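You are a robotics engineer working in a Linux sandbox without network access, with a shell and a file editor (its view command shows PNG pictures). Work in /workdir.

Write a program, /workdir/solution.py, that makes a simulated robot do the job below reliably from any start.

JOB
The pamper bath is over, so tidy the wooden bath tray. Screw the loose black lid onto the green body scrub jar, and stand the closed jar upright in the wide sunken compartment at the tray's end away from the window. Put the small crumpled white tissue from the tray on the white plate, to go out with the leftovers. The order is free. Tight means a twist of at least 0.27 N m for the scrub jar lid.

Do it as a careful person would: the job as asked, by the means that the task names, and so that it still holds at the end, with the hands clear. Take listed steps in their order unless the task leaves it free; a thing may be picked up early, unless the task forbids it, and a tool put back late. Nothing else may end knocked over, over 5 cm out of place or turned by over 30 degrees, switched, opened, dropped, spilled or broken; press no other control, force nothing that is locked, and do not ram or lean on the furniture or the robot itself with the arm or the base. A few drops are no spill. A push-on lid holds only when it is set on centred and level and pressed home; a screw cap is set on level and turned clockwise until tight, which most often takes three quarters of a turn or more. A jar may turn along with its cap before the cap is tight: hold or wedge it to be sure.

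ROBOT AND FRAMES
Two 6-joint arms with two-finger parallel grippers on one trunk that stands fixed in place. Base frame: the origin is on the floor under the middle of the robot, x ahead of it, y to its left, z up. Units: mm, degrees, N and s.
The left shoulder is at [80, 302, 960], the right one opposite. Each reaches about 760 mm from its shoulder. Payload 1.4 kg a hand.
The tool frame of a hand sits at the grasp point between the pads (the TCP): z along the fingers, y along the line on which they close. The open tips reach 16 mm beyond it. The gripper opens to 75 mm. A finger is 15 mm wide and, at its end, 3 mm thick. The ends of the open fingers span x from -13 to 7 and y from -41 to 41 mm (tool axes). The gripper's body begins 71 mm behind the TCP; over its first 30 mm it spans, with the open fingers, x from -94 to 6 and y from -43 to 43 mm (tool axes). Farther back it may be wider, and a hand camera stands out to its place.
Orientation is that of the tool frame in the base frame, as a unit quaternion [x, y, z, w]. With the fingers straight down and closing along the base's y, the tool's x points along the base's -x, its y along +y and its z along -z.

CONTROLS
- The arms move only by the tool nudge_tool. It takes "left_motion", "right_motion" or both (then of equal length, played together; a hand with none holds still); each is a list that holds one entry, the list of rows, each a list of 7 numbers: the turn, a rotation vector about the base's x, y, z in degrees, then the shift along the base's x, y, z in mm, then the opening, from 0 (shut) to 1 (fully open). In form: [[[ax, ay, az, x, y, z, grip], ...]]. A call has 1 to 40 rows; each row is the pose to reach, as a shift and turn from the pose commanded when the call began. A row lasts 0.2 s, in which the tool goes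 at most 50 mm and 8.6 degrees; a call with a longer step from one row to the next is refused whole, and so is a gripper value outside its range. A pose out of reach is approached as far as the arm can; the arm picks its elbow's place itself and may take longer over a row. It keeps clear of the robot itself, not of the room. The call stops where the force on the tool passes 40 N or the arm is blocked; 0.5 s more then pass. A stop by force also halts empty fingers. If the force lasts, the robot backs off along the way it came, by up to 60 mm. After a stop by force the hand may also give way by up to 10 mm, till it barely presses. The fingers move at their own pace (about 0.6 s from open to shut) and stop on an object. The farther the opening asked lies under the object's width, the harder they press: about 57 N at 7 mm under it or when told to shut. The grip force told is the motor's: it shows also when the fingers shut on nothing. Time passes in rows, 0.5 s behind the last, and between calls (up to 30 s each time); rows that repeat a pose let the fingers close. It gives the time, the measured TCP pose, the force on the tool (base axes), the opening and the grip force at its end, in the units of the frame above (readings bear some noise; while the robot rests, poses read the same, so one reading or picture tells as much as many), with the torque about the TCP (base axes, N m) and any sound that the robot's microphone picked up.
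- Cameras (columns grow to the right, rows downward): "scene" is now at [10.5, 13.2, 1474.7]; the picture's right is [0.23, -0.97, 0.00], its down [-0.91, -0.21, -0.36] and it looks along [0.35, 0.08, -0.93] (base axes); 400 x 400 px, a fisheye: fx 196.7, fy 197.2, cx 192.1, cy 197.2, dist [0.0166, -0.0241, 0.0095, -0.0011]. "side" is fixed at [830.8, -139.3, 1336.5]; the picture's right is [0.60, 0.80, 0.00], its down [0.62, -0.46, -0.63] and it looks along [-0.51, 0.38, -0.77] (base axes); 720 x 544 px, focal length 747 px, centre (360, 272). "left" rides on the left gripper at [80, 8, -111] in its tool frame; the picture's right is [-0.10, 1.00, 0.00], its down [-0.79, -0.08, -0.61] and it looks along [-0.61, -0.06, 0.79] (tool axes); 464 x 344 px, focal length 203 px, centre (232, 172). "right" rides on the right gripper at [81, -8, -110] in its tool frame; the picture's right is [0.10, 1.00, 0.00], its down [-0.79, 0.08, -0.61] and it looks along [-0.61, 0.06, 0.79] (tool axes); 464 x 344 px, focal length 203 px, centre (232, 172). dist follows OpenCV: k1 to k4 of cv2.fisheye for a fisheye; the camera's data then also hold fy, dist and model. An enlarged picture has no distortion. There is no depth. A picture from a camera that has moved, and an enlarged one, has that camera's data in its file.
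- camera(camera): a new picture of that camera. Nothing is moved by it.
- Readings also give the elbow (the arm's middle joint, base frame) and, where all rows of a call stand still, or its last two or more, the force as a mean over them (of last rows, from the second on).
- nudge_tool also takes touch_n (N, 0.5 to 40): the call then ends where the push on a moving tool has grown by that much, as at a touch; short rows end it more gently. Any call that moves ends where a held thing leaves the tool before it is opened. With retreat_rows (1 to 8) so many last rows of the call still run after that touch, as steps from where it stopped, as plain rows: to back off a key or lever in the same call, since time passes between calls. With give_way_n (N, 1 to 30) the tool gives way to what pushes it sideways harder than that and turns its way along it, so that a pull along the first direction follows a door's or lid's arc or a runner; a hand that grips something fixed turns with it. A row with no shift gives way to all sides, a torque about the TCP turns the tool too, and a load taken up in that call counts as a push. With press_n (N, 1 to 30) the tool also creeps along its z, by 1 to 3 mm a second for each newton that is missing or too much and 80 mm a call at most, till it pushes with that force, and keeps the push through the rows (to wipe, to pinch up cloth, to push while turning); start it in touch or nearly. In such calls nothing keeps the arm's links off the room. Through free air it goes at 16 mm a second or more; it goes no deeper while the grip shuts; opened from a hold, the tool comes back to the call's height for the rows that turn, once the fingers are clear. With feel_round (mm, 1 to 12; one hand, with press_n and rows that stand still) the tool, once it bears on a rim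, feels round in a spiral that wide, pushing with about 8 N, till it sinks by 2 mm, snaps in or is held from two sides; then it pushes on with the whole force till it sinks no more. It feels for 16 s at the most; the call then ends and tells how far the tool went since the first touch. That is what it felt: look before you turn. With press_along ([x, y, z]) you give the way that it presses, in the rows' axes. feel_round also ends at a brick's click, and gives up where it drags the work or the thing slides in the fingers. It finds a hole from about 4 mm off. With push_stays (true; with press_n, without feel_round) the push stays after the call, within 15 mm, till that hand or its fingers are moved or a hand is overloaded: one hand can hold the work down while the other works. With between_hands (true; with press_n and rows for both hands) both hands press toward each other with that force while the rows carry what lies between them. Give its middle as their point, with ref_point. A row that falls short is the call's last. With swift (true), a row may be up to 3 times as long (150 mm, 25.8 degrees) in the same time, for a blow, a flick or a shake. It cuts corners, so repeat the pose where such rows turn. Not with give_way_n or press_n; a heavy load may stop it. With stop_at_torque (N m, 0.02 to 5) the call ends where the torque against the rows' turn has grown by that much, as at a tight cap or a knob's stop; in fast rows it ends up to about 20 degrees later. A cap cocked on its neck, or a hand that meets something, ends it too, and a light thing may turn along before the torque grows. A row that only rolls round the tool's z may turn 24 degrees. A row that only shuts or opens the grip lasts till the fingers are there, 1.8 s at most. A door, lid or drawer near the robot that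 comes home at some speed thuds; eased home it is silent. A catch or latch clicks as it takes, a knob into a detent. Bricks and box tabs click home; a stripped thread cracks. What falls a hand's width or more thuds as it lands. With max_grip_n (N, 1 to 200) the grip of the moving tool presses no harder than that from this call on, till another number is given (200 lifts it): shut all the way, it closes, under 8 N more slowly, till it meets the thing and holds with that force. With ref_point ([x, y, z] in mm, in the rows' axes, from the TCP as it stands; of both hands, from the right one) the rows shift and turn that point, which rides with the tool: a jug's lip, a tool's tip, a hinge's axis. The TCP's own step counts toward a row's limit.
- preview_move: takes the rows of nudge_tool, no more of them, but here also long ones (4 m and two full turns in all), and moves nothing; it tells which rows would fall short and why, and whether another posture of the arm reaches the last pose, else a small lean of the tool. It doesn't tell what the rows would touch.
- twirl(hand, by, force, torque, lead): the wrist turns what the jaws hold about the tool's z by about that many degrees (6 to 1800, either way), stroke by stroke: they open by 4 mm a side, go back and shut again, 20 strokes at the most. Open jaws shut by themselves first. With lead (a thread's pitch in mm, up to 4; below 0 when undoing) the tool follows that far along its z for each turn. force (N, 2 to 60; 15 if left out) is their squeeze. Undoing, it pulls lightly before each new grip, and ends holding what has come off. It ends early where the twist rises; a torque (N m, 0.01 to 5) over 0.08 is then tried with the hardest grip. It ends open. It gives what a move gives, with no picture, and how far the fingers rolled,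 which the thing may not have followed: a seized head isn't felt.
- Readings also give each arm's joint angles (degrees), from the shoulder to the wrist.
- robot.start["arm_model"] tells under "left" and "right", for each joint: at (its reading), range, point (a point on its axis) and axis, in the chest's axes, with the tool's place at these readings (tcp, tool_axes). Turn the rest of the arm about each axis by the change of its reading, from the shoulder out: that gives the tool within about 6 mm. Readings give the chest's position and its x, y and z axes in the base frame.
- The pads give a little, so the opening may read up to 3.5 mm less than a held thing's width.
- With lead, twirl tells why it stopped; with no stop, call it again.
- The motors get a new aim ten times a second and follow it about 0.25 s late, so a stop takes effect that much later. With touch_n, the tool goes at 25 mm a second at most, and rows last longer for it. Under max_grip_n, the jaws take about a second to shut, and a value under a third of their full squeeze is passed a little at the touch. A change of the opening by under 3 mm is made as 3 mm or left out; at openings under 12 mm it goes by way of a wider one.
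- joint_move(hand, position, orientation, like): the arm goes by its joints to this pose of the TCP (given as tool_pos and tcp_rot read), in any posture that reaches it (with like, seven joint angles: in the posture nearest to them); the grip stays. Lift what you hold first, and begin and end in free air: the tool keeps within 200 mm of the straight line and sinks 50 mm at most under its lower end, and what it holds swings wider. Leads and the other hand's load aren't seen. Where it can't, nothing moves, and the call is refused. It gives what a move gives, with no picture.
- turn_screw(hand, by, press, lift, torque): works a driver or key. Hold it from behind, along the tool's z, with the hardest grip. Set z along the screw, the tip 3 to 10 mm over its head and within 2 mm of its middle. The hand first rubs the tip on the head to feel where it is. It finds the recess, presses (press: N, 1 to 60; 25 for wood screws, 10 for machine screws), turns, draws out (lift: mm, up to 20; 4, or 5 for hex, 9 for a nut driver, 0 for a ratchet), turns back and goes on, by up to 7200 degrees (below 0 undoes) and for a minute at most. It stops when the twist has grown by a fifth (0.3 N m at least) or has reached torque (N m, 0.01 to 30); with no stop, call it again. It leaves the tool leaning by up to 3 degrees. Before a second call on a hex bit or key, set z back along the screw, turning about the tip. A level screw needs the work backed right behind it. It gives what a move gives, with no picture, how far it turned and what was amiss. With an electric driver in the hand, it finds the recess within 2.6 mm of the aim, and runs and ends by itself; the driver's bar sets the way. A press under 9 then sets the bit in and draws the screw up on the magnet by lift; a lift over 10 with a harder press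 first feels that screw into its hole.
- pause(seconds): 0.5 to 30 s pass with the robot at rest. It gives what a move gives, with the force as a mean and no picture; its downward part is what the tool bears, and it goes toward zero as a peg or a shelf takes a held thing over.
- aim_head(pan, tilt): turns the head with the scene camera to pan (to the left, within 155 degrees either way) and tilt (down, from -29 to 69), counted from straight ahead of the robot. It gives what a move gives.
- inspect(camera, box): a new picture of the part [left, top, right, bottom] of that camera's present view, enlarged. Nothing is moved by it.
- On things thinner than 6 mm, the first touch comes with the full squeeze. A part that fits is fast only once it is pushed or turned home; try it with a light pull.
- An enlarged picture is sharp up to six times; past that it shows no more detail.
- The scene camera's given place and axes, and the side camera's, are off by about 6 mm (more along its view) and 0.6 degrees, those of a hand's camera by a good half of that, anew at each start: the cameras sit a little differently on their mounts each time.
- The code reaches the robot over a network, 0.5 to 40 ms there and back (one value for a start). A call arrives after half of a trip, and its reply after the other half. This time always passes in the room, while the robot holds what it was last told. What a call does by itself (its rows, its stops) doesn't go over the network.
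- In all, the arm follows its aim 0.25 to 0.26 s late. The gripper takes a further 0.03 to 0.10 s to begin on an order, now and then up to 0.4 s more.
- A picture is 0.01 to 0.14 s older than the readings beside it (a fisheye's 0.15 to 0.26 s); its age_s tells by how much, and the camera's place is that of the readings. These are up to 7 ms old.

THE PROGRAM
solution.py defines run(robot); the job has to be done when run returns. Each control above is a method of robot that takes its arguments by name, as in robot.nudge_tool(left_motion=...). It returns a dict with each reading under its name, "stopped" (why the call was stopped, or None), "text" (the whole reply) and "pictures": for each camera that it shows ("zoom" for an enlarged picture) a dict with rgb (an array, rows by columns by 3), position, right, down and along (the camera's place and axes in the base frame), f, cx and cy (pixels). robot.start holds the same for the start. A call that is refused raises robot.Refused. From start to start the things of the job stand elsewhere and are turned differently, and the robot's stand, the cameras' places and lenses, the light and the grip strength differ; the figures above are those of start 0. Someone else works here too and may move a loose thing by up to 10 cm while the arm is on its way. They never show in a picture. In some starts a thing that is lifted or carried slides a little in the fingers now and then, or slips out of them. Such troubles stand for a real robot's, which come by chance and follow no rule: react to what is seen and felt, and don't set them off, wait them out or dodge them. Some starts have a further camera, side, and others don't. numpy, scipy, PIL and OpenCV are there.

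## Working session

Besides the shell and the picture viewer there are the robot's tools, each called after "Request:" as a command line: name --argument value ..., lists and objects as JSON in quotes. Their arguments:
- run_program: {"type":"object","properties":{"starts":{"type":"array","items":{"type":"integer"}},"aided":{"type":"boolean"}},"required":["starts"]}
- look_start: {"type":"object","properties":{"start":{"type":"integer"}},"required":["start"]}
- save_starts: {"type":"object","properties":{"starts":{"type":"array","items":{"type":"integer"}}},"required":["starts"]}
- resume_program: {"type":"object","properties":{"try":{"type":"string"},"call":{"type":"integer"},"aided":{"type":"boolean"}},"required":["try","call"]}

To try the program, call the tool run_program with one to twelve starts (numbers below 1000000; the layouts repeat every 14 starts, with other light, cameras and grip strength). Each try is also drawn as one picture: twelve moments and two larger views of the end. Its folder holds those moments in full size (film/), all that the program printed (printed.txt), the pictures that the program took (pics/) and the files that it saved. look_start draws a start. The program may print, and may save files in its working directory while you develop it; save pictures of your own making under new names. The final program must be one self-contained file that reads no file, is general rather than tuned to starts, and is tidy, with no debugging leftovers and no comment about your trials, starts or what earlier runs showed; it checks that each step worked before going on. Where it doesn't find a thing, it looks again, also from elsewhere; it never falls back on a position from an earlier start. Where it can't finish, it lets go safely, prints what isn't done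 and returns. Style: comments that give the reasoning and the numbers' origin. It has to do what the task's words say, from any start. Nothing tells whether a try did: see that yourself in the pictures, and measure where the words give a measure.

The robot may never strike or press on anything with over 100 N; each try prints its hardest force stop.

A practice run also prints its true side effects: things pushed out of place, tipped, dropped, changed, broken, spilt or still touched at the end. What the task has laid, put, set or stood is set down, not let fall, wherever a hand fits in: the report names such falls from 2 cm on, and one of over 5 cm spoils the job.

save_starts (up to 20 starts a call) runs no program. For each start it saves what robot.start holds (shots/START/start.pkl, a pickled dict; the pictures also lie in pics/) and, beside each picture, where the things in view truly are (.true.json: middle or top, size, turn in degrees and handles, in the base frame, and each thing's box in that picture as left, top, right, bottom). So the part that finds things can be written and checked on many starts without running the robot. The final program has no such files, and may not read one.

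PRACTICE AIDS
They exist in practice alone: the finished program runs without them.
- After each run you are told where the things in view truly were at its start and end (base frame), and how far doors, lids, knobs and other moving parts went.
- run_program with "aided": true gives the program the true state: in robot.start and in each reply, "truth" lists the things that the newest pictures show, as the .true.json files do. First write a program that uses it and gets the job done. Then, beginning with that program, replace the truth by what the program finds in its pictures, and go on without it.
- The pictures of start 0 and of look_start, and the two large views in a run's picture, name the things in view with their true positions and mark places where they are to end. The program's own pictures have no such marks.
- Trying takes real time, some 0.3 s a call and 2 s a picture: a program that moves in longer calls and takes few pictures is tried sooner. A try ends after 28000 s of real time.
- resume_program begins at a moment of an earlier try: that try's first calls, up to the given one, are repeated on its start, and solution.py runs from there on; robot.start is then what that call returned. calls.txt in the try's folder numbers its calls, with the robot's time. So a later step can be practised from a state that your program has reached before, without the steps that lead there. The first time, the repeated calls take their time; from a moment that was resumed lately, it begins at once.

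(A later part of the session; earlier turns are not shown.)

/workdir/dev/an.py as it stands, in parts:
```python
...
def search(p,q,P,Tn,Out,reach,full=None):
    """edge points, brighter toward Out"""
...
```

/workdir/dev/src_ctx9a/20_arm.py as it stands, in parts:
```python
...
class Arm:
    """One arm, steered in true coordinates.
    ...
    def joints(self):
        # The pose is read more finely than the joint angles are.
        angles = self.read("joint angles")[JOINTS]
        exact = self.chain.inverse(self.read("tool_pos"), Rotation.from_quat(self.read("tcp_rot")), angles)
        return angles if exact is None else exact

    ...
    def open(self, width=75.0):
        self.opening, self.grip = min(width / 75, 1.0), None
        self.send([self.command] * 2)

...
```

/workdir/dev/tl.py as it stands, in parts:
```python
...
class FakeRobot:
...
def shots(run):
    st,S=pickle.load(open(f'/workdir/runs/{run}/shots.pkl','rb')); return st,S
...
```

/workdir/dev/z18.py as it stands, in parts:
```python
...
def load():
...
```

```bash
cd /workdir; cat src/60_jar*
```

```text
# ---------------------------------------------------------------- the jar

NECK_GRIP = 3.0        # TCP over the rim: the pads then lie on the neck and miss the wider body
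LID_GRIP = 5.0         # TCP over the lid's top: the tips end 2 mm above its lower edge
JAR_WEIGHT = 3.0
HOVER = 715.0          # the fingertips then pass 15 mm above the jar, however it stands
HOOK_TIP, HOOK_DEPTH = 20.0, 6.5     # the lid's tilt while it is hooked on, and its low edge's depth under the rim
HOLD_HEADING = 68.0    # from here the right hand passes between the robot's shoulder and the tray's corner
HOLD_TILT, HOLD_LEAN = 20.0, 67.0    # together nearly square, so that the left hand can turn above the right
# Heights of the carried jar's bottom. Just over the bars, it would not fall out from between the fingers and topple
# if it slipped; it only goes higher to pass the lid.
OVER_BARS, OVER_LID = 601.0, 612.0
# The tilted jar's bottom: here it clears the bars by 10 mm, and the right hand's camera stays 45 mm short of the tray.
HOLD_PLACE = (0.0, 74.0, 618.0)
# The driving arm reads the lid's 0.27 N m plus its own friction, the holding arm reads it less its friction.
TIGHT_DRIVING, TIGHT_HOLDING, TWIST_LIMIT = 0.6, 0.35, 0.85


class JarJob:
    """The lid is as wide as the open hand, and the light jar spins along well before the lid is tight.

    So the jar goes into the compartment first, which makes room to slide the hand onto the lid. The lid is started
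    there, lifted with the jar, and tightened in the air while the right hand holds the jar from the side.
    """

    name = "closing the scrub jar and standing it in the end compartment"

    def __init__(self, bench):
        self.bench, self.left, self.right = bench, bench.left, bench.right
        self.jar_axis = self.lid_axis = UP
        self.capped = self.tight = False
        self.with_jar = False       # the left hand has the jar, not just the lid
        self.top_in_hand = None     # middle of the lid's top, or where that would be on the open jar, in tool axes
        self.axis_in_hand = None
        self.carry_height = OVER_LID
        self.way_in = []            # poses through which the right hand has come up to the jar

    def work(self):
        """Look at the jar, do what it needs next, stand it in the compartment and look again."""
        self.bench.overlook(10, 190)
        for _ in range(5):
            self.see_jar()
            if self.tight and self.in_slot():
                return
            if angle(self.jar_axis) > FALLEN:
                self.raise_jar()
                continue
            if self.capped or self.in_slot():
                self.close_jar()
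            else:
                self.take_jar()
            self.stand_jar()
        raise Trouble("the jar does not stand upright in the compartment")

    def close_jar(self):
        if self.capped:
            self.take_lid_on_jar()
        else:
            self.take_lid()
            self.put_lid()
        if self.in_slot() and not self.tight:
            self.start_thread()
        self.lift_jar()
        for _ in range(3):
            if not self.tight:
                self.swing_jar(HOLD_HEADING - 15, HOLD_TILT)
                self.hold_jar()
                self.tight = self.screw()
                self.let_go_of_jar()
        if not self.tight:
            raise Trouble("the lid does not get tight")

    def put_aside(self):
        """After a mishap: the jar goes into the compartment, a loose lid back on the tray."""
        left, right = self.left, self.right
        if right.grip and not left.grip:
            right.set_down()
        if self.way_in:
            self.let_go_of_jar()
        if left.grip and not self.with_jar:
            self.lay_lid_down()
        elif left.grip and angle(self.held()[1]) < FALLEN:
            self.stand_jar()

    @property
    def across(self):
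        """Heading across the tray, which is nearly straight away from the left shoulder."""
        return self.bench.tray.heading - 90

    @property
    def slot(self):
        return self.bench.tray.point(0, SLOT, FLOOR)

    @property
    def rim(self):
        return self.bench.jar + JAR_HEIGHT * self.jar_axis

    def in_slot(self):
        """Upright on the compartment's floor, with room for the fingers to either side."""
        across, along, z = self.bench.tray.local(self.bench.jar)
        return angle(self.jar_axis) < 8 and abs(across) < 45 and abs(along - SLOT) < 18 and z < (FLOOR + DECK) / 2

    def jar_body(self):
        return self.bench.jar + tilting(UP, self.jar_axis).apply(drum(JAR_RADIUS + 3, 0, CLOSED_HEIGHT))

    def held(self):
        """Top and axis of what the left hand holds."""
        return self.left.to_world(self.top_in_hand), self.left.orientation.apply(self.axis_in_hand)

    def note_held(self, top, axis):
        self.top_in_hand = self.left.to_tool(top) * [1, 0, 1]   # the fingers centre it
        self.axis_in_hand = self.left.orientation.inv().apply(axis)

    def held_body(self, height):
        top, axis = self.held()
        return top + tilting(UP, axis).apply(drum(LID_RADIUS + 5, -height - 2, 2))

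    def upright(self, heading):
        """The hand's orientation at this heading in which what it holds is upright."""
        return tilting(attitude(heading, 0).apply(self.axis_in_hand), UP) * attitude(heading, 0)

    def resting(self, place, axis, heights, slack):
        """A thing that looks about upright at a known height is so, and the rest is the hand's own error."""
        height = min(heights, key=lambda z: abs(z - place[2]))
        if angle(axis) > slack or abs(height - place[2]) > 9:
            return place, axis
        self.left.correct(np.zeros(3), (height - place[2]) * UP)
        return at_height(place, height), UP

    def approach(self, grip, axis, leans, posts):
        """Orientation and way forward that bring the hand onto a round thing, as square to the tray as may be."""
        bench, cloud, tilt, best = self.bench, hand_cloud(75), tilting(UP, axis), (-np.inf,)
        for lean in leans:
            for swing in (0, 15, -15, 30, -30, 45, -45, 60, -60, 75, -75, 90, -90):
                frame, ahead = tilt * attitude(self.across + swing, lean), tilt.apply(level(self.across + swing))
                if min(bench.reach(self.left, grip + way, frame) for way in (8 * ahead, 45 * UP)) > 4:
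                    room = min(bench.clearance(grip + way * ahead + frame.apply(cloud), bench.posts() + posts)
                               for way in (-28, -12, 4))
                    if room > 7:
                        return frame, ahead
                    best = max(best, (room, frame, ahead), key=lambda choice: choice[0])
        if best[0] < 0:
            raise Trouble("the hand has no room to take hold")
        return best[1:]

    def see_jar(self):
        """Find from above where and how the jar stands, and whether the lid is on it."""
        bench, left = self.bench, self.left
        guesses = [bench.jar, self.slot] + [bench.tray.point(across, along, z) for along, z in ((SLOT, FLOOR), (200, DECK))
                                            for across in (-50, 50)]
        for bench.jar in (guess for guess in guesses if guess is not None):
            above = at_height(bench.jar, HOVER) - 10 * level(self.across)
            bench.travel(left, above, self.approach(above, UP, (16, 22, 28), [])[0], height=HOVER, speed=18)
            self.jar_axis = UP
            bench.register(left, [self.jar_body()])
            seen = sure(find_jar(bench.look(left, JAR_VIEW), bench.jar), 0.42)
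            if seen:
                bench.jar, self.jar_axis = self.resting(*seen[:2], (DECK, FLOOR), 8)
                self.capped, self.tight = seen[2], seen[2] and self.tight
                return
        bench.jar = None
        raise Trouble("the jar is not in sight")

    def see_mouth(self, view, span):
        rim = sure(find_mouth(view, self.rim, self.jar_axis, (span, span, 8)), 0.45)
        if rim is not None:
            self.bench.jar, self.jar_axis = self.resting(rim - JAR_HEIGHT * self.jar_axis, self.jar_axis, (DECK, FLOOR), 8)
        return rim is not None

    def see_lid(self, box, span, enough=0.55):
        pose = sure(fit_lying_lid(self.bench.look(self.left, box), self.bench.lid, span), enough)
        if pose is not None:
            self.bench.lid, self.lid_axis = self.resting(*pose, (DECK + LID_HEIGHT,), 5)
        return pose is not None

    def see_held_lid(self):
        """Take note if the lid has slid in the fingers by more than the picture errs."""
        top, axis = self.held()
        pose = sure(fit_raised_lid(self.bench.look(self.left, GRIP_VIEW), top, axis), 0.5)
        if pose is not None and (np.linalg.norm(pose[0] - top) > 3 or angle(pose[1], axis) > 3):
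            self.note_held(*pose)

    def see_held_jar(self):
        """The same for the jar, which also shows that it hangs from the lid at all."""
        bottom, axis = self.hanging()
        pose = sure(fit_label(self.bench.look(self.left, CLOSE_UP), bottom, axis, (16, 16, 12)), 0.4)
        if pose is None:
            self.with_jar, self.left.load = not self.capped, 0.0
            raise Trouble("the jar does not hang in the hand")
        if np.linalg.norm(pose[0] - bottom) > 6 or angle(pose[1], axis) > 5:
            self.note_held(pose[0] + CLOSED_HEIGHT * pose[1], pose[1])

    def take_jar(self):
        """Lift the open jar by its neck."""
        bench, left = self.bench, self.left
        frame = self.approach(self.rim + NECK_GRIP * self.jar_axis, self.jar_axis, (16, 22, 28, 8), [])[0]
        left.go(self.rim + 45 * self.jar_axis, frame, speed=15)
        left.settle(self.rim + 24 * self.jar_axis, frame, within=3, speed=10, tries=2)
        if not self.see_mouth(bench.look(left, CLOSE_UP), 16):
            raise Trouble("the jar is not where it was")
        grip = self.rim + NECK_GRIP * self.jar_axis
        left.settle(grip + 19 * self.jar_axis, frame, within=1.2)
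        left.settle(grip, frame, within=2.0, speed=5, tries=2)
        left.grasp(62, 71, "jar's neck")
        self.note_held(bench.jar + CLOSED_HEIGHT * self.jar_axis, self.jar_axis)
        self.lift_jar()

    def take_lid(self):
        """Come down behind the lid and slide on: the lid then finds its own way between the fingers."""
        bench, left = self.bench, self.left
        jar = [(bench.jar, JAR_RADIUS, FLOOR, FLOOR + JAR_HEIGHT)]
        for bench.lid in bench.sightings(bench.lid, bench.spot_lid, ((0, 190), (-30, 260))):
            frame, ahead = self.approach(bench.lid + LID_GRIP * UP, UP, (22, 26, 30, 16), jar)
            bench.travel(left, bench.lid - 28 * ahead + 70 * UP, frame, height=700)
            bench.register(left, [self.jar_body()])
            if self.see_lid(CLOSE_UP, 30):
                break
        else:
            raise Trouble("the lid is not in sight")
        frame, ahead = self.approach(bench.lid + LID_GRIP * self.lid_axis, self.lid_axis, (22, 26, 30, 16), jar)
        left.settle(bench.lid - 28 * ahead + 26 * self.lid_axis, frame, speed=6, tries=3)
        if not self.see_lid(CLOSE_UP, 12):
            raise Trouble("the lid is not where it was")
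        grip = bench.lid + LID_GRIP * self.lid_axis
        left.settle(grip - 28 * ahead, frame, speed=6, tries=3)
        left.go(grip + 2 * ahead, frame, speed=4, touching=True)
        self.with_jar = False
        left.grasp(70, 74.6, "lid")
        self.see_lid(GRIP_VIEW, 16, 0.25)   # sliding on pushes it along a little
        self.note_held(bench.lid, self.lid_axis)
        left.go(left.position + 30 * UP, frame, speed=8)

    def take_lid_on_jar(self):
        bench, left = self.bench, self.left
        top, axis = bench.jar + (CLOSED_HEIGHT + 2) * self.jar_axis, self.jar_axis
        frame, ahead = self.approach(top + LID_GRIP * axis, axis, (22, 26, 30, 16), [])
        left.go(top - 28 * ahead + 45 * axis, frame, speed=12)
        left.settle(top - 28 * ahead + 26 * axis, frame, speed=6, tries=3)
        (top, _), match = fit_raised_lid(bench.look(left, CLOSE_UP), top, axis)
        if match < 0.4:
            raise Trouble("the jar is not where it was")
        self.slide_on(top + LID_GRIP * axis, frame, ahead)
        self.note_held(top, axis)
        self.see_held_lid()

    def slide_on(self, grip, frame, ahead):
        """Pushing on blindly would tip the jar, so the fingertips first centre it from just behind its widest place."""
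        left = self.left
        left.settle(grip - 28 * ahead, frame, speed=6, tries=3)
        self.with_jar = True
        for way in (-15, 0) if self.capped else (0,):   # the bare neck has room to spare
            left.release()
            left.go(grip + way * ahead, frame, speed=3, touching=True)
            left.grasp(60, 74.6, "jar's top")
            self.note_held(self.bench.jar + CLOSED_HEIGHT * self.jar_axis, self.jar_axis)
            grip = grip + left.orientation.apply(left.to_tool(grip) * [0, -1, 0])

    def over_fallen(self, grip, standing):
        """The hand's orientation and way onto the fallen jar's top, and how far to spin it while standing it up."""
        bench, tilt, heading = self.bench, tilting(UP, self.jar_axis), azimuth(self.jar_axis)
        cloud = hand_cloud(75)[hand_cloud(75)[:, 2] < -15]

        def room(upright, spin):
            poses = (grip, tilt * upright), (standing + CLOSED_HEIGHT * UP, turn(spin * UP) * upright)
            points = np.vstack([position + frame.apply(cloud) for position, frame in poses])
            reach = min(bench.reach(self.left, *pose) for pose in poses)
            return min(reach, points[:, 2].min() - END_BAR, distance(points, bench.posts()), 12)

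        # The camera may be on either side of the fingers.
        frames = [attitude(heading, lean) for lean in (45, 55, 65)] + [attitude(heading + 180, -lean) for lean in (25, 45)]
        upright, spin = max(((frame, spin) for spin in (0, 45, -45, 90, -90) for frame in frames), key=lambda way: room(*way))
        if room(upright, spin) < 3:
            raise Trouble("the hand has no room to stand the jar up")
        return tilt * upright, tilt.apply(level(heading)), spin

    def raise_jar(self):
        """Take the fallen jar by its top and stand it up where it lies."""
        bench, left = self.bench, self.left
        across, along, _ = bench.tray.local(bench.jar + JAR_HEIGHT / 2 * self.jar_axis)
        standing = bench.tray.point(np.clip(across, -55, 55), *((SLOT, FLOOR) if along < SLOT + 55 else (along, DECK)))
        height = CLOSED_HEIGHT + 3 if self.capped else JAR_HEIGHT + 3
        frame, ahead, _ = self.over_fallen(bench.jar + height * self.jar_axis, standing)
        bench.travel(left, bench.jar + height * self.jar_axis - 55 * ahead, frame, height=HOVER, speed=18)
        pose = sure(fit_label(bench.look(left, JAR_VIEW), bench.jar, self.jar_axis, (24, 24, 16)), 0.4)
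        if pose is None:
            raise Trouble("the jar is not where it was")
        bottom, axis = bench.jar, self.jar_axis = pose
        frame, ahead, spin = self.over_fallen(bottom + height * axis, standing)
        self.slide_on(bottom + height * axis, frame, ahead)
        # The fingers hold it badly against tipping, so the low edge of its bottom keeps just off the ground.
        low, swing, poses = bottom[2] - BASE_RADIUS * np.hypot(*axis[:2]), tilting(axis, UP).as_rotvec(degrees=True), []
        for share in eased((angle(axis) + abs(spin)) / 3):
            z = low + 5 * min(1, 4 * share) + BASE_RADIUS * np.sin(np.radians(angle(axis) * (1 - share)))
            place, rotation = at_height(bottom + share * (standing - bottom), z), turn(share * swing) * turn(share * spin * axis)
            poses.append((place + rotation.apply(left.position - bottom), rotation * left.orientation))
        left.load = JAR_WEIGHT
        left.follow(poses, slack=5, touching=True)
        left.set_down()
        bench.jar, bench.lid = standing, None   # the head may have taken the fallen jar's mouth for the lid
        left.release()
        left.go(left.position + 30 * UP, speed=3)

    def lay_lid_down(self):
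        """Put the lid on the free stretch between compartment and plate, to be taken anew."""
        bench, left = self.bench, self.left
        frame = self.upright(self.across)
        top = bench.tray.point(10, 195, DECK + LID_HEIGHT + 12)
        bench.travel(left, top - frame.apply(self.top_in_hand), frame, height=700, speed=15)
        left.set_down()
        left.release()
        left.go(left.position - 14 * level(left.heading) + 20 * UP, speed=3)   # straight up, it would cling

    def hooked(self, edge, tip):
        """The hand's pose that has the lid tipped up by `tip`, its rear lower inner edge at `edge`."""
        aside = level(self.across + 90)
        frame = turn(-tip * aside) * self.upright(self.across)
        axis = frame.apply(self.axis_in_hand)
        top = edge + THREAD_RADIUS * np.cross(aside, axis) + LID_HEIGHT * axis
        return top - frame.apply(self.top_in_hand), frame

    def put_lid(self):
        """Hook the tilted lid behind the neck, draw it forward and close it like a hinge.

        The lid fits within a millimetre, which the arm cannot hit; this way its skirt centres the jar instead.
        """
        bench, left = self.bench, self.left
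        ahead = level(self.across)
        for _ in range(3):
            bench.travel(left, *self.hooked(self.rim + 20 * UP + 6 * ahead, 0), height=690, speed=15)
            self.see_held_lid()
            view = bench.register(left, [self.jar_body(), self.held_body(LID_HEIGHT)])
            view.hide(self.held_body(LID_HEIGHT))
            if not self.see_mouth(view, 20):
                raise Trouble("the jar is not where it was")
            edge = self.rim - THREAD_RADIUS * ahead - HOOK_DEPTH * UP
            left.settle(*self.hooked(edge - 14 * ahead + 17 * UP, HOOK_TIP), within=2, tries=3)
            left.settle(*self.hooked(edge - 14 * ahead, HOOK_TIP), speed=4, within=1.5, tries=2)
            left.go(*self.hooked(edge + 8 * ahead, HOOK_TIP), speed=2, touching=True)
            left.follow([self.hooked(edge + (8 + 3 * s) * ahead, HOOK_TIP * (1 - s)) for s in eased(12)], touching=True)
            left.go(left.position - 2 * UP - 2 * ahead, speed=1.5, push=3.0)
            self.see_held_lid()
            # On the rim the lid stands its full height above it; over the neck it sinks by 8 mm.
            if self.held()[0][2] < self.rim[2] + LID_HEIGHT - 4:
                self.capped = self.with_jar = True
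                return
            left.go(left.position + 20 * UP, speed=4)
        raise Trouble("the lid does not sink onto the neck")

    def start_thread(self):
        """Wind the wrist back, then screw as far as it goes; pressing down keeps the jar from turning along."""
        left, pivot = self.left, self.held()[0]
        left.sweep(pivot, UP, left.sweep_room(pivot, UP, 1), push=3.0)
        left.sweep(pivot, UP, -left.sweep_room(pivot, UP, -1), push=12.0)
        left.go(left.position, touching=True)

    def hanging(self):
        """Bottom and axis of the jar as it hangs in the hand."""
        top, axis = self.held()
        return top - CLOSED_HEIGHT * axis, axis

    def carrying(self, bottom, heading, tilt):
        """The hand's pose that holds the jar there, its top tilted away from the right hand."""
        frame = turn(tilt * level(HOLD_HEADING + 90)) * self.upright(heading)
        return bottom + frame.apply(CLOSED_HEIGHT * self.axis_in_hand - self.top_in_hand), frame

    def lift_jar(self):
        left, (bottom, axis), lid = self.left, self.hanging(), self.bench.lid
        way = np.linspace(bottom, self.slot, 8)[1:]
        blocked = not self.capped and (lid is None or distance(way, [(lid, LID_RADIUS, FLOOR, OVER_LID)]) < JAR_RADIUS + 3)
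        self.with_jar, left.load, self.carry_height = True, JAR_WEIGHT, OVER_LID if blocked else OVER_BARS
        left.go(left.position + (self.carry_height - bottom[2] + JAR_RADIUS * np.hypot(*axis[:2])) * UP, speed=5)
        self.see_held_jar()

    def swing_jar(self, heading, tilt):
        """Bring the hanging jar above the compartment, turned and tilted."""
        left = self.left
        if abs(heading - left.heading) > 20:
            left.sweep(*self.hanging(), heading - left.heading)
        place = self.bench.tray.point(*HOLD_PLACE) if tilt else at_height(self.slot, self.carry_height)
        left.settle(*self.carrying(place, heading, tilt), within=3, speed=10, tries=2)
        self.bench.register(left, [self.held_body(CLOSED_HEIGHT)])
        self.see_held_jar()

    def beside(self, distance, rise):
        """The right hand's pose that far from the hanging jar's axis, leaning as far as its wrist allows."""
        bottom, axis = self.hanging()
        position = bottom + 20 * axis - distance * level(HOLD_HEADING) + rise * UP
        for lean in np.arange(HOLD_LEAN, 30, -1):
            if self.bench.reach(self.right, position, attitude(HOLD_HEADING, lean)) > 3:
                break
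        return position, attitude(HOLD_HEADING, lean)

    def hold_jar(self):
        """Steer the right hand onto the hanging jar by its label."""
        right, (bottom, axis) = self.right, self.hanging()
        self.way_in = [self.beside(112, 45)]
        right.glide(*self.way_in[0])   # a straight way would fold the forearm against the robot's shoulder
        for distance, rise, span in ((105, 10, 36), (65, 12, 12)):
            self.way_in.append(self.beside(distance, rise))
            right.settle(*self.way_in[-1], within=2.5, speed=12, tries=3)
            pose = sure(fit_closed_jar(self.bench.look(right, SIDE_VIEW), bottom, axis, (span,) * 3), 0.3)
            if pose is None:
                raise Trouble("the right hand does not see the jar")
            swing = 0.9 * np.degrees(np.cross(pose[1], axis))
            right.correct(swing, bottom - right.position - turn(swing).apply(pose[0] - right.position))
        right.settle(*self.beside(42, 10), within=1.5, tries=3)
        # The fingertips stop just short of the jar's widest place, which would only barely pass between them.
        right.go(*self.beside(19, 7), speed=4)
        right.grasp(66, 74, "jar")

    def screw(self):
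        """Turn the lid step by step until both arms feel it tight; False if the wrist runs out first."""
        left, right = self.left, self.right
        pivot, axis = self.hanging()
        arm, frame, room = left.position - pivot, left.orientation, left.sweep_room(pivot, axis, -1)
        driving = 0.0
        for _ in range(50):
            done = -(left.orientation * frame.inv()).as_rotvec(degrees=True) @ axis % 360
            # The wrist is a spring: aiming a set angle past the lid bounds the twist that it can exert.
            aim = (done + 20) % 360 - 20 + driving / STIFFNESS[-1] + (9 if driving < 0.25 else 3)
            if aim > room:
                return False
            swing = turn(-aim * axis)
            left.go(pivot + swing.apply(arm), swing * frame, touching=True)
            driving, holding = left.twist(pivot, axis), -right.twist(pivot, axis)
            if driving > TIGHT_DRIVING and holding > (TIGHT_HOLDING if driving < TWIST_LIMIT else 0.27):
                print(f"The lid is tight: {driving:.2f} N m in the turning hand, {holding:.2f} N m in the holding hand.")
                return True
            if driving > TWIST_LIMIT:
                break
        raise Trouble("something other than the thread holds the lid back")

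    def let_go_of_jar(self):
        """Unwind the left wrist first, or the jar would snap round as the right hand opens."""
        self.left.go(self.left.position, touching=True)
        self.right.open()
        while self.way_in:
            self.right.go(*self.way_in[-1], speed=6 if len(self.way_in) > 2 else 20, slack=20)
            self.way_in.pop()

    def stand_jar(self):
        """Lower the jar between the compartment's walls until the floor bears it."""
        bench, left = self.bench, self.left
        self.swing_jar(self.across, 0)
        standing, frame = self.carrying(self.slot, self.across, 0)
        left.settle(standing + 30 * UP, frame, within=2.5)
        left.go(standing + 4 * UP, frame, speed=5)
        left.go(standing - UP, frame, speed=2, push=JAR_WEIGHT + 1.5)
        # The walls are 23 mm high, so a jar that has caught on one stays well above the floor.
        if left.position[2] > standing[2] + 12:
            left.go(standing + 40 * UP, frame, speed=5)
            raise Trouble("the jar does not sink to the compartment's floor")
        bench.jar = at_height(self.hanging()[0], FLOOR)
        left.release()
        left.go(left.position + 30 * UP, speed=3)   # the lid fits the open hand so snugly that any other way drags it
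```

```bash
cd /workdir; cat dev/dbg.py dev/r1.py dev/r4.py dev/ed.py; cat dev/tl.py; ls runs | tail -30
```

```text
# ================= development only =================
import os, pickle, sys, traceback
np.set_printoptions(precision=1, suppress=True, linewidth=200)
def stack(): return [f.name for f in traceback.extract_stack()[:-2] if f.name not in ('<lambda>', 'drive', 'run', '<module>', '_run_module_as_main', '_run_code', 'main', 'tried', 'attempt', '_run', 'run_path')]
class Spy:
    def __init__(s, robot, inject):
        s.r, s.start, s.Refused, s.n, s.truth, s.inject = robot, robot.start, robot.Refused, 0, {}, list(inject)
        s.note(robot.start)
    def note(s, rep):
        for t in rep.get('truth') or []: s.truth[t['name']] = t
    def slip(s, kw, who):
        """dev injection: (names in the stack, how many such calls to pass, share of the rows, opening)"""
        if not s.inject or 'left_motion' not in kw: return None
        names, skip, share, mode = s.inject[0]
        if not all(n in who for n in names): return None
        if skip: s.inject[0] = (names, skip - 1, share, mode); return None
        s.inject.pop(0); rows = kw['left_motion'][0]; k = max(1, int(len(rows) * share))
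        print('   INJECT', names, share, mode)
        s.r.nudge_tool(left_motion=[rows[:k]]); s.r.nudge_tool(left_motion=[[[0] * 6 + [1.0]] * 2]); s.n += 2
        if mode == 'up': s.r.nudge_tool(left_motion=[[[0, 0, 0, 0, 0, z, 1.0] for z in (3, 8, 14, 20, 25)]]); s.n += 1
        rep = s.r.nudge_tool(left_motion=[[[0] * 6 + [0.0]] * 2]); rep['stopped'] = 'injected: the held thing left the tool'
        return rep
    def __getattr__(s, name):
        if name.startswith('__'): raise AttributeError(name)
        f = getattr(s.r, name)
        def call(**kw):
            who = stack()[-8:]
            rep = s.slip(kw, who) or f(**kw); s.n += 1; s.note(rep); s.last = rep
            if 'left_tool_pos' in rep: TRACE.append(dict(n=s.n, name=name, who=who, kw={k: v for k, v in kw.items() if 'motion' not in k}, truth={t['name']: t for t in rep.get('truth') or []}, tool=BENCH and (BENCH.left.skew, BENCH.left.offset), **{k: v for k, v in rep.items() if k not in ('pictures', 'truth')}))
            if rep.get('stopped'): print('   STOP', s.n, '>'.join(who), rep['stopped'][:90])
            for line in rep['text'].split('\n'):
                if any(w in line.lower() for w in ('sound', 'heard', 'thud', 'click', 'crack', 'slid', 'slip')): print('   TEXT', s.n, line[:200])
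            return rep
        return call
SPY = None; BENCH = None; SHOTS = []; TRACE = []
def true_tray():
    c = np.array(SPY.truth["bath tray's end compartment"]['top']); k = round((c[0] - 368) / 35.36)
    return Tray(np.array([589.8 + 35.36 * k, 320.8 - 35.36 * k, 0]) - 402.8 * level(45), 45)
def tru(name):
    t = SPY.truth.get(name)
    return 'n/a' if not t or "bath tray's end compartment" not in SPY.truth else f"{true_tray().local(np.array(t['centre']))} t{t['tilt']}"
def loc(p): return None if p is None or BENCH.tray is None else BENCH.tray.local(p)
def armtxt(A): return f"{A.side[0].upper()} {loc(A.position)} h{A.heading:.0f} w{A.read('grip_width'):.1f}"
_init = Bench.__init__
def init(self, robot):
    global BENCH
    _init(self, robot); BENCH = self
Bench.__init__ = init
_look = Bench.seen
def seen(self, arm, picture):
    v = _look(self, arm, picture)
    if not SHOTS or SHOTS[-1]['picture'] is not picture:
        who = [w for w in stack() if w not in ('look', 'register', 'close_up', 'work', 'close_jar')]
        SHOTS.append(dict(picture=picture, n=SPY.n, where=who[-1], who=who))
        print(f"  [{len(SHOTS)-1}] c{SPY.n} {'>'.join(who[-2:])}", armtxt(arm), *(('| tis', tru('crumpled tissue'), 'plate', tru('snack plate')) if {'take', 'put'} & set(who) else ('| jar', tru('body scrub jar'), 'lid', tru('scrub jar lid'))))
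    SHOTS[-1].update(arm={k: x for k, x in arm.__dict__.items() if k not in ('robot', 'reply', 'chain', 'other')}, reply={k: x for k, x in arm.reply.items() if k != 'pictures'}, truth=dict(SPY.truth), bench={k: x for k, x in self.__dict__.items() if k in ('plate', 'jar', 'lid', 'tissue', 'glass')}, tray=(self.tray.end, self.tray.heading))
    return v
Bench.seen = seen
_cor = Arm.correct
def correct(self, r, s):
    _cor(self, r, s)
    if np.any(r): print('     corr', r, s, f"m{sys._getframe(1).f_locals.get('match', 0):.2f}")
Arm.correct = correct
def wrapfind(name):
    f = globals()[name]
    def g(*a, **k):
        r = f(*a, **k); caller = sys._getframe(1).f_code.co_name
        if BENCH.tray is not None and not caller.startswith(('find_', 'fit_')):
            if not isinstance(r, tuple): print('     ' + name, f'{r:.2f}')
            elif not isinstance(r[0], tuple): print('     ' + name, loc(r[0]), f'{r[1]:.2f}')
            elif caller.startswith(('see_held', 'hold_jar')): print('     ' + name, 'dev', BENCH.tray.axes @ (r[0][0] - a[1]), (BENCH.tray.axes @ (r[0][1] - a[2]) * 57)[:2], f'{r[1]:.2f}')
            else: print('     ' + name, loc(r[0][0]), (BENCH.tray.axes @ r[0][1] * 57)[:2], f'{r[1]:.2f}')
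        return r
    globals()[name] = g
for _n in 'find_mouth fit_lying_lid fit_raised_lid find_tissue find_wrapper fit_label fit_closed_jar find_jar tissue_on_plate find_plate find_lid'.split(): wrapfind(_n)
_tw = Arm.twist
def twist(self, p, a):
    r = _tw(self, p, a)
    print(f'{r:.2f}', end=' ' if self.side == 'left' else f' h{BENCH.left.heading:.0f} | ')
    return r
Arm.twist = twist
_run = run
def drive(robot, inject=()):
    global SPY
    SPY = Spy(robot, inject)
    try: _run(SPY)
    except Exception: print('CRASH', traceback.format_exc()[-900:])
    print('END call', SPY.n, 't', SPY.last.get('time_s'))
    pickle.dump((SPY.start, SHOTS), open('shots.pkl', 'wb')); pickle.dump(TRACE, open('trace.pkl', 'wb'))
    print(' ' * 2500)
def run(robot):
    print(os.getcwd())
    drive(robot)
class Resumed:
    def __init__(s, r):
        s.r, s.Refused = r, r.Refused
        rep = r.nudge_tool(left_motion=[[[0] * 6 + [1.0]] * 2], right_motion=[[[0] * 6 + [1.0]] * 2])
        n = os.getcwd().split('start')[-1]
        import glob
        st = pickle.load(open(sorted(glob.glob(f'/workdir/runs/*_start{n}/shots.pkl'))[0], 'rb'))[0]
        s.start = {**st, **rep, 'pictures': {c: r.camera(camera=c)['pictures'][c] for c in ('left', 'right')}}
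    def __getattr__(s, n): return getattr(s.r, n)
def run(robot):
    s = int(os.getcwd().split('start')[-1])
    if robot.start['time_s'] > 1: drive(Resumed(robot))
    else: drive(robot, PLANS.get(s, []))
OPEN = lambda share: [(['stand_jar', 'swing_jar', 'settle'], 0, share, 'up')]
SHUT = lambda share: [(['close_jar', 'swing_jar', 'settle'], 0, share, 'up')]
PLANS = {45: OPEN(0.55), 46: OPEN(0.6), 47: OPEN(0.65), 48: OPEN(0.7), 33: SHUT(0.9), 49: SHUT(0.9)}
def sub(p, old, new, count=1):
    p='/workdir/src/'+p; s=open(p).read(); assert old in s, (p, old); open(p,'w').write(s.replace(old,new,count))
def between(p, a, b, new):
    p='/workdir/src/'+p; s=open(p).read(); i=s.index(a); j=s.index(b,i) if b else len(s); open(p,'w').write(s[:i]+new+s[j:])
# offline harness: loads src into one namespace
import glob,pickle,time,sys
for f in sorted(glob.glob('/workdir/src/*.py')): exec(compile(open(f).read(),f,'exec'))
np.set_printoptions(precision=1,suppress=True,linewidth=170)
STARTS=(5,22,7,0,34,11); S2=np.sqrt(.5)
class FakeRobot:
    def __init__(s,st): s.start=st
def loadlog(s,run='024'):
    st,log=pickle.load(open(f'/workdir/runs/{run}_start{s}/log.pkl','rb'))
    T={t['name']:t for t in st['truth']}
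    k=round((T["bath tray's end compartment"]['top'][0]-368)/35.36)
    c=np.array([589.8+35.36*k,320.8-35.36*k,0])
    return st,log,T,c
def show(view,g=0.5): return np.ascontiguousarray((255*(view.rgb/255)**g).astype(np.uint8)[...,::-1])
def dots(im,view,P,col=(0,255,0),sc=1):
    for u,v in view.project(np.asarray(P,float).reshape(-1,3)):
        u=(u+.5)*sc-.5; v=(v+.5)*sc-.5
        if 0<=u<im.shape[1]-1 and 0<=v<im.shape[0]-1:
            if sc>1: cv2.circle(im,(int(round(u)),int(round(v))),1,col,-1)
            else: im[int(round(v)),int(round(u))]=col
def big(view,sc=2,g=0.5): return cv2.resize(show(view,g),None,fx=sc,fy=sc,interpolation=cv2.INTER_CUBIC)
def grid(ims,cols,f='/workdir/v.png'):
    ims=list(ims)
    while len(ims)%cols: ims.append(np.zeros_like(ims[0]))
    cv2.imwrite(f,np.vstack([np.hstack(ims[i:i+cols]) for i in range(0,len(ims),cols)]))
def shots(run):
    st,S=pickle.load(open(f'/workdir/runs/{run}/shots.pkl','rb')); return st,S
def shot(st,S,i):
    d=S[i]; A=Arm(FakeRobot(st),d['arm']['side']); A.__dict__.update(d['arm']); A.reply=d['reply']; v=View(d['picture'],A)
    for part in hand_shape(A.read('grip_width')): v.hide(A.to_world(part))
    tray=Tray(*d['tray']); T=d['truth']; c=np.array(T["bath tray's end compartment"]['top']); k=round((c[0]-368)/35.36)
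    tt=Tray(np.array([589.8+35.36*k,320.8-35.36*k,0])-402.8*level(45),45)
    return A,v,tray,d['bench'],(lambda n: tray.point(*tt.local(np.array(T[n]['centre']))))
045_start24
045_start25
045_start26
045_start27
046_start24
047_start24
048_start25
049_start28
049_start29
049_start30
049_start31
049_start32
049_start33
049_start35
049_start36
050_start17
051_start17
052_start37
052_start38
052_start39
052_start40
052_start41
052_start42
052_start43
052_start44
053_start38
054_start38
055_start38
056_start33
057_start33
```

```bash
cd /workdir; cat > dev/b1.py <<'E'
import pickle,glob,sys,re
import numpy as np
for r in sys.argv[1:]:
  for d in sorted(glob.glob(f'/workdir/runs/{r}_start*')):
    try: T=pickle.load(open(d+'/trace.pkl','rb'))
    except Exception as e: continue
    for t in T:
        for l in t['text'].split('\n'):
            if re.search('leant|out of reach|robot.s body',l):
                print(d.split('/')[-1],t['n'],'>'.join(t['who'][-4:]),'|',l[:260])
E
python3 dev/b1.py 052 045 049 | cut -c1-380 | head -40; ls shots | head -30
```

```text
052_start37 72 hold_jar>glide>track>send | the right forearm leant on something, up to 12 N
052_start37 73 go>follow>track>send | the right forearm leant on something, up to 10 N
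052_start37 74 go>follow>track>send | the right forearm leant on something, up to 5 N
052_start37 75 go>follow>track>send | the right forearm leant on something, up to 5 N
052_start37 77 go>follow>track>send | the right forearm leant on something, up to 5 N
052_start41 117 go>follow>track>send | right hand out of reach, approached as far as the arm can: row 3 (row 3: the arm would meet the robot's body; short by 8.0 mm and 0.0 degrees)
052_start43 99 go>follow>track>send | right hand out of reach, approached as far as the arm can: row 4 (row 4: the arm would meet the robot's body; short by 4.0 mm and 0.0 degrees)
052_start43 100 go>follow>track>send | right hand out of reach, approached as far as the arm can: row 4 (row 4: the arm would meet the robot's body; short by 8.0 mm and 0.0 degrees)
045_start15 97 go>follow>track>send | right hand out of reach, approached as far as the arm can: row 3 (row 3: the arm would meet the robot's body; short by 5.0 mm and 0.0 degrees)
045_start23 69 hold_jar>glide>track>send | the right forearm leant on something, up to 13 N
045_start23 70 go>follow>track>send | the right forearm leant on something, up to 13 N
045_start23 71 go>follow>track>send | the right forearm leant on something, up to 9 N
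045_start23 73 go>follow>track>send | the right forearm leant on something, up to 10 N
045_start27 93 go>follow>track>send | right hand out of reach, approached as far as the arm can: row 5 (row 5: the arm would meet the robot's body; short by 4.0 mm and 0.0 degrees)
045_start27 94 go>follow>track>send | right hand out of reach, approached as far as the arm can: row 3 (row 3: the arm would meet the robot's body; short by 9.0 mm and 1.0 degrees)
049_start29 144 go>follow>track>send | right hand out of reach, approached as far as the arm can: row 6 (row 6: the arm would meet the robot's body; short by 6.0 mm and 1.0 degrees)
049_start29 145 go>follow>track>send | right hand out of reach, approached as far as the arm can: row 3 (row 3: the arm would meet the robot's body; short by 4.0 mm and 0.0 degrees)
0
1
10
11
12
13
14
15
16
17
18
19
2
3
4
5
6
7
8
9
```

Request:
look_start --start 9

```text
time_s: 0.0
left_tool_pos: [361.4, 412.0, 861.5]
left_tcp_rot: [0.004, 1.0, 0.004, 0.002]
left_ft_force: [1.0, 0.3, -0.8]
left_ft_torque: [-0.02, 0.03, -0.01]
left_grip_width: 75.0
left_grip_force: 0.2
left_joint angles: [-17.7, 24.5, 0.0, 102.3, 52.9, 90.5, -18.1]
left_elbow: [183.1, 339.0, 1200.0]
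right_tool_pos: [270.4, 14.8, 870.1]
right_tcp_rot: [-0.002, 1.0, 0.0, -0.003]
right_ft_force: [-0.4, -0.3, 0.1]
right_ft_torque: [-0.04, -0.01, 0.03]
right_grip_width: 75.0
right_grip_force: 0.0
right_joint angles: [51.0, 33.1, 0.0, 87.1, 60.1, 89.7, 50.7]
right_elbow: [163.0, -173.0, 1180.9]
chest position: [-0.0, -0.0, 959.9]
chest axes: [[1.0, 0.0, 0.0], [0.0, 1.0, 0.0], [0.0, 0.0, 1.0]]
head pan, tilt: [60.7, 61.2]
pictures: runs/058_start9/pics/000_scene.png, runs/058_start9/pics/000_right.png, runs/058_start9/pics/000_left.png, runs/058_start9/pics/000_side.png
```

View /workdir/runs/058_start9/pics/000_side.png

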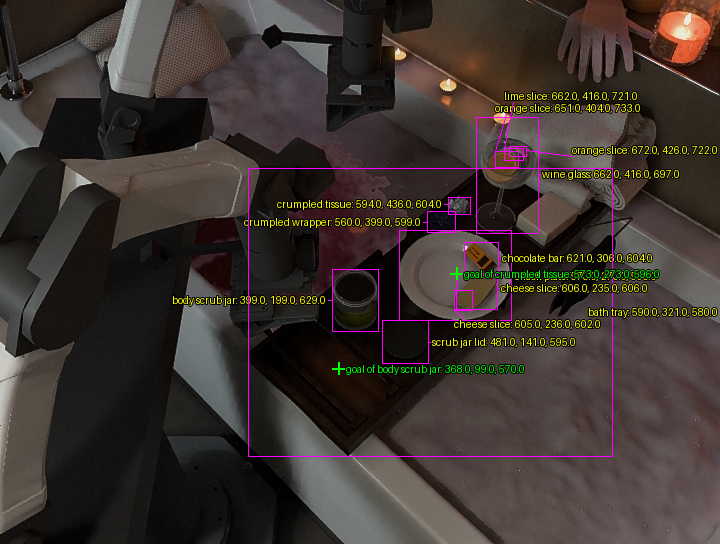

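```bash
cd /workdir; ls runs/052_start37 runs/052_start37/film; python3 - <<'E'
import json
t=json.load(open('shots/9/pics/000_scene.true.json')) if False else None
import glob
for f in glob.glob('shots/9/pics/*.true.json'):
    print(f)
    d=json.load(open(f))
    d=d if isinstance(d,list) else d.get('things',d)
    for x in d: print('  ',x['name'],x.get('centre') or x.get('top'),x.get('size'),x.get('turn'))
    break
E
```

```text
runs/052_start37:
calls.txt
film
film.png
pics
printed.txt
shots.pkl
solution.py
trace.pkl

runs/052_start37/film:
00_0s.png
01_19s.png
02_39s.png
03_57s.png
04_76s.png
05_94s.png
06_112s.png
07_141s.png
08_166s.png
09_198s.png
10_236s.png
11_276s.png
shots/9/pics/000_side.true.json
   body scrub jar [399.0, 199.0, 629.0] [74.0, 72.0, 82.0] None
   bath tray's end compartment [368.0, 99.0, 570.0] [170.0, 72.0] None
   crumpled tissue [594.0, 436.0, 604.0] [42.0, 30.0, 32.0] None
   snack plate [573.0, 273.0, 598.0] [194.0, 194.0, 21.0] None
   orange slice [651.0, 404.0, 733.0] [54.0, 54.0, 10.0] None
   wine glass [662.0, 416.0, 697.0] [94.0, 92.0, 218.0] None
   crumpled wrapper [560.0, 399.0, 599.0] [58.0, 50.0, 22.0] None
   lime slice [662.0, 416.0, 721.0] [64.0, 64.0, 10.0] None
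   orange slice [672.0, 426.0, 722.0] [58.0, 58.0, 10.0] None
   scrub jar lid [481.0, 141.0, 595.0] [75.0, 75.0, 14.0] None
   chocolate bar [621.0, 306.0, 604.0] [62.0, 26.0, 11.0] None
   bath tray [590.0, 321.0, 580.0] [234.0, 804.0, 40.0] None
   cheese slice [606.0, 235.0, 606.0] [45.0, 84.0, 4.0] None
   cheese slice [605.0, 236.0, 602.0] [45.0, 84.0, 4.0] None
```

```bash
cd /workdir; cat > dev/b2.py <<'E'
from tl import *
import re
def pts(A,q):
    ch=A.chain; rot,shift,P=np.eye(3),np.zeros(3),[]
    for point,axis,change in zip(ch.points,ch.axes,np.radians(q-ch.at)):
        P.append(rot@point+shift); step=cv2.Rodrigues(axis*change)[0]; shift=shift+rot@(point-step@point); rot=rot@step
    return np.array(P)
if __name__=='__main__':
  for r in sys.argv[1:]:
    st,S=shots(r); T=pickle.load(open(f'/workdir/runs/{r}/trace.pkl','rb')); A=Arm(FakeRobot(st),'right')
    print(r)
    for t in T:
        if {'hold_jar','let_go_of_jar'}&set(t['who']) and t['name']=='nudge_tool':
            A.reply=t; q=A.joints(); P=pts(A,q)
            m=[l[:60] for l in t['text'].split('\n') if re.search('leant|out of reach',l)]
            print(' ',t['n'],t['time_s'],q,'el',P[2],'w',P[3],P[4],np.array(t['right_ft_force']),m)
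E
cd dev; python3 b2.py 052_start37 052_start41 052_start42; grep -n "^7[0-9]" ../runs/052_start37/calls.txt | cut -c1-120; python3 - <<'E'
from tl import *
st,S=shots('052_start37'); print(st['arm_model']['right'])
E
```

```text
052_start37
  72 132.2 [ 39.6  60.9 142.6 -83.3  65.8 -13.5] el [ 253.1 -140.  1088.3] w [ 220.2 -167.3  839.7] [ 284.7 -113.9  836.5] [ 3.8 -2.1  6.1] ['the right forearm leant on something, up to 12 N']
  73 134.4 [ 41.4  69.7 136.3 -83.4  67.  -13.9] el [ 260.6 -122.7 1051.5] w [ 220.5 -158.2  805. ] [ 283.1 -102.9  798.3] [ 3.  -1.3  4.4] ['the right forearm leant on something, up to 10 N']
  74 135.9 [ 41.6  69.4 136.6 -83.5  67.  -13.8] el [ 259.8 -122.6 1052.9] w [ 219.9 -158.   806.4] [ 282.5 -102.5  800. ] [ 2.5 -0.4 -2.8] ['the right forearm leant on something, up to 5 N']
  75 137.5 [ 41.7  69.3 136.5 -83.6  67.7 -13.2] el [ 259.3 -122.2 1053. ] w [ 220.1 -157.2  806.3] [ 282.6 -101.6  800.3] [ 3.1 -2.  -1.3] ['the right forearm leant on something, up to 5 N']
  77 140.8 [ 42.8  78.2 123.3 -83.9  66.2  -9.2] el [ 264.4 -110.8 1013.7] w [ 239.5 -133.9  763.8] [301.1 -76.9 764.5] [1.2 0.3 2.9] ['the right forearm leant on something, up to 5 N']
  78 142.3 [ 42.5  78.  123.  -84.1  66.   -9.3] el [ 265.1 -111.9 1014.8] w [ 241.8 -133.3  764.5] [303.6 -76.7 766.2] [-0.1  0.9 -1.4] []
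  79 143.9 [ 42.1  77.7 123.5 -83.8  66.4  -9.7] el [ 266.2 -113.4 1015.9] w [ 242.  -135.3  765.8] [304.2 -79.1 766.7] [ 0.2  1.7 -1.7] []
  81 147.3 [ 43.   79.2 116.6 -84.1  66.6  -6.3] el [ 264.3 -109.4 1009.2] w [ 257.9 -115.4  757.1] [318.9 -58.6 766.4] [ 1.1 -0.2  1.9] []
  82 148.9 [ 43.1  79.2 116.5 -84.1  66.8  -6.2] el [ 263.8 -108.9 1009.2] w [ 257.5 -114.9  757.2] [318.3 -57.9 766.5] [ 0.4 -0.1 -2.5] []
  83 150.4 [ 43.   79.1 116.5 -84.1  66.8  -5.7] el [ 264.  -109.2 1009.7] w [ 258.1 -114.9  757.6] [319.  -58.  767.2] [ 0.   0.4 -3.9] []
  84 153.0 [ 44.6  80.2 111.3 -79.9  68.   -5.3] el [ 259.5 -103.2 1005. ] w [266.8 -96.1 753. ] [326.1 -37.6 762.4] [ 1.  -1.1  0.9] []
  85 154.7 [ 44.5  80.2 111.  -79.6  67.8  -5.3] el [ 259.7 -103.3 1004.6] w [267.8 -95.5 752.6] [327.2 -37.1 762. ] [-1.  -1.1  2.8] []
  86 155.6 [ 44.5  80.2 111.  -79.6  67.8  -5.3] el [ 259.6 -103.3 1004.6] w [267.7 -95.4 752.7] [327.1 -37.  762.1] [ 0.7 -0.8  0.4] []
  103 183.7 [ 44.7  80.2 110.9 -79.8  69.5  -5.4] el [ 258.9 -102.6 1004.8] w [267.4 -94.2 752.9] [326.6 -35.6 762.9] [ 0.  -0.2  0.8] []
  104 184.6 [ 44.8  80.2 110.9 -79.7  69.3  -5.4] el [ 258.6 -102.3 1004.6] w [267.1 -94.  752.7] [326.1 -35.3 762.4] [-1.6  0.8 -0.8] []
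  105 187.8 [ 41.9  76.3 121.9 -82.2  66.   -7.9] el [ 265.8 -115.2 1022.3] w [ 251.4 -128.2  770.8] [313.8 -72.2 773.9] [-1.1  0.7 -4. ] []
  106 189.8 [ 38.6  74.5 129.2 -83.3  63.2 -10.9] el [ 274.5 -128.7 1030.2] w [ 240.4 -155.9  781.7] [ 305.9 -103.7  778.3] [ 0.5  0.7 -3.4] []
  107 191.6 [ 37.7  67.8 136.  -83.3  62.4 -10.9] el [ 269.1 -138.1 1059.8] w [ 234.4 -165.   811.4] [ 300.7 -113.8  807.9] [ 0.   0.5 -3. ] []
052_start41
  91 166.3 [ 39.2  62.  144.5 -84.4  65.1 -14.3] el [ 256.1 -140.  1084.1] w [ 213.  -175.1  838.1] [ 277.8 -122.2  832.2] [ 1.4 -1.   2.4] []
  92 168.4 [ 40.1  68.8 137.9 -83.9  66.2 -14.7] el [ 263.6 -128.5 1055.5] w [ 220.2 -165.   809.7] [ 284.2 -111.1  802.8] [ 0.3 -1.   2.5] []
  94 172.1 [ 45.8  72.6 126.7 -83.5  69.4  -7.6] el [ 249.7 -105.2 1039. ] w [ 232.7 -122.6  787.9] [291.2 -62.6 791.3] [ 0.1 -0.9  3. ] []
  95 173.6 [ 45.6  72.  126.7 -83.5  69.4  -8. ] el [ 249.5 -106.2 1041.7] w [ 234.4 -121.6  790.4] [293.  -61.7 794.6] [ 0.7  0.6 -3.6] []
  96 175.2 [ 45.8  72.5 127.  -84.1  69.6  -7.8] el [ 249.5 -105.1 1039.3] w [ 231.9 -123.2  788.3] [290.3 -63.1 792.3] [0.2 0.7 2.4] []
  98 178.6 [ 47.   72.9 122.7 -83.3  70.3  -6. ] el [ 245.9 -100.9 1037.6] w [ 240.3 -106.9  785.5] [297.2 -45.9 793.9] [ 0.5 -2.1  3. ] []
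  99 180.1 [ 47.1  73.  122.6 -83.3  70.3  -6. ] el [ 245.4 -100.3 1037.3] w [ 239.8 -106.2  785.2] [296.6 -45.1 793.7] [1.  0.2 2.1] []
  100 182.8 [ 48.1  75.9 117.4 -84.6  71.1  -4.7] el [ 244.3  -94.4 1024.3] w [245.7 -92.8 772.1] [300.9 -31.2 785.8] [-0.5 -1.5  2.9] []
  101 184.4 [ 48.2  76.  117.3 -84.7  71.1  -4.6] el [ 244.1  -94.1 1024. ] w [245.4 -92.6 771.8] [300.6 -30.9 785.5] [ 0.  -1.8  3.5] []
  102 185.3 [ 48.1  76.  117.3 -84.7  71.   -4.6] el [ 244.3  -94.3 1023.8] w [245.7 -92.7 771.6] [300.9 -31.1 785.4] [ 0.2 -0.3  3.3] []
  113 203.8 [ 48.4  76.1 117.2 -84.9  72.5  -5.8] el [ 243.3  -93.3 1023.4] w [244.5 -91.9 771.1] [299.4 -30.  785.2] [-0.4  0.4  3.1] []
  114 204.8 [ 48.4  76.1 117.2 -84.8  72.1  -4.9] el [ 243.5  -93.4 1023.4] w [244.8 -91.9 771.2] [299.7 -30.  785.2] [-0.9  0.4  2.1] []
  115 207.9 [ 45.9  71.3 127.4 -83.9  69.   -7.3] el [ 247.9 -106.  1044.7] w [ 232.6 -121.8  793.4] [290.9 -61.7 798.1] [-0.6  0.8 -4. ] []
  116 209.9 [ 42.3  76.6 134.6 -87.5  65.8  -7.7] el [ 264.7 -113.7 1021.3] w [ 208.9 -164.5  780.6] [ 270.6 -108.3  772.5] [-0.4  0.8  0.2] []
  117 211.1 [ 42.1  75.  135.9 -86.4  65.7  -7.6] el [ 264.1 -115.6 1028.3] w [ 208.7 -165.6  787.4] [ 270.6 -109.7  777.9] [-0.2  0.9 -3.2] ['right hand out of reach, approached as far as the arm can: r']
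052_start42
  67 123.7 [ 39.   63.3 140.5 -84.1  64.5 -13.4] el [ 258.6 -138.9 1078.5] w [ 224.3 -166.7  830.2] [ 289.4 -114.   827.8] [2.3 0.7 1.3] []
  68 125.6 [ 40.   71.5 133.5 -85.2  65.  -13.7] el [ 267.  -126.3 1043.7] w [ 229.2 -157.9  796.3] [ 293.5 -104.1  793.8] [0.2 0.2 3.1] []
  70 128.9 [ 45.   74.7 123.1 -83.   68.8  -9.5] el [ 254.1 -105.9 1029.8] w [ 241.7 -118.2  778.1] [301.  -59.1 783.1] [ 0.3 -0.6  2.5] []
  72 132.0 [ 46.6  76.3 118.6 -84.8  69.8  -7.5] el [ 249.7  -98.9 1022.3] w [ 246.  -102.8  770.1] [303.  -42.5 781.7] [-0.4 -0.6  2.7] []
  73 133.5 [ 46.6  76.6 118.5 -84.7  70.1  -7.6] el [ 250.1  -98.9 1021.2] w [ 245.9 -103.3  769.1] [303.1 -43.  780.3] [-0.4 -1.6  2.3] []
  74 136.1 [ 47.8  78.6 113.1 -83.4  70.8  -6.6] el [ 247.   -93.3 1012.1] w [253.1 -86.6 760. ] [308.6 -25.4 774.3] [-0.9 -1.1  4.2] []
  75 137.9 [ 47.9  78.7 113.1 -83.6  71.   -6.3] el [ 246.9  -93.2 1011.8] w [252.9 -86.6 759.7] [308.3 -25.4 774.2] [-0.1 -2.   3. ] []
  76 138.8 [ 47.9  78.7 113.  -83.6  70.9  -6.5] el [ 246.9  -93.2 1011.9] w [252.9 -86.5 759.8] [308.4 -25.3 774.3] [-1.1 -0.8  2.3] []
  91 162.9 [ 48.1  78.8 112.9 -84.3  72.3  -6.8] el [ 246.2  -92.4 1011.4] w [252.3 -85.6 759.3] [307.4 -24.4 774.8] [0.4 0.1 2.2] []
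  92 164.1 [ 48.1  78.8 112.8 -84.   71.9  -6.7] el [ 246.3  -92.4 1011.2] w [252.5 -85.5 759.1] [307.6 -24.2 774.3] [-1.6 -0.1  1.7] []
  93 167.2 [ 45.6  73.7 123.8 -83.1  68.9  -9. ] el [ 251.3 -104.8 1034. ] w [ 239.7 -116.5  782.3] [298.3 -56.8 787.8] [ 0.5  0.2 -3.3] []
  94 168.9 [ 42.   79.1 130.1 -89.   65.4  -9.1] el [ 267.5 -113.2 1009.8] w [ 217.6 -158.1  766.7] [ 279.9 -102.1  763.6] [0.5 1.5 3.8] []
  95 171.1 [ 40.7  71.9 137.5 -85.9  64.1  -9. ] el [ 265.2 -123.2 1041.9] w [ 213.7 -167.5  799. ] [ 276.9 -113.1  791.1] [-1.5  0.2 -3.9] []
70:70 127.2 s camera
71:71 127.3 s inspect
72:72 132.2 s nudge_tool
73:73 134.4 s nudge_tool
74:74 135.9 s nudge_tool
75:75 137.5 s nudge_tool
76:76 137.5 s inspect
77:77 140.8 s nudge_tool
78:78 142.3 s nudge_tool
79:79 143.9 s nudge_tool
{'at': [44.91, 46.97, 0.0, 78.68, 54.96, 89.84, 44.62], 'range': [[-148.0, 173.0], [-88.0, 118.0], [0.0, 0.0], [2.0, 175.0], [-88.0, 88.0], [2.0, 178.0], [-118.0, 118.0]], 'point': [[60.0, -300.0, -40.9], [74.1, -285.9, 0.0], [74.1, -285.9, 0.0], [210.8, -149.6, 180.1], [376.6, 15.6, 86.1], [404.0, 42.9, 11.7], [375.7, 14.8, -23.2]], 'axis': [[0.0, 0.0, 1.0], [-0.706, 0.7082, 0.0], [0.0, 0.0, 0.0], [-0.706, 0.7082, 0.0], [-0.706, 0.7082, 0.0], [-0.7082, -0.7059, 0.0107], [-0.0096, -0.0055, -0.9999]], 'slides': [False, False, False, False, False, False, False], 'tcp': [330.5, 13.9, -153.8], 'tool_axes': [[-0.9999, -0.0051, 0.0096], [-0.0051, 1.0, -0.0055], [-0.0096, -0.0055, -0.9999]]}
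```

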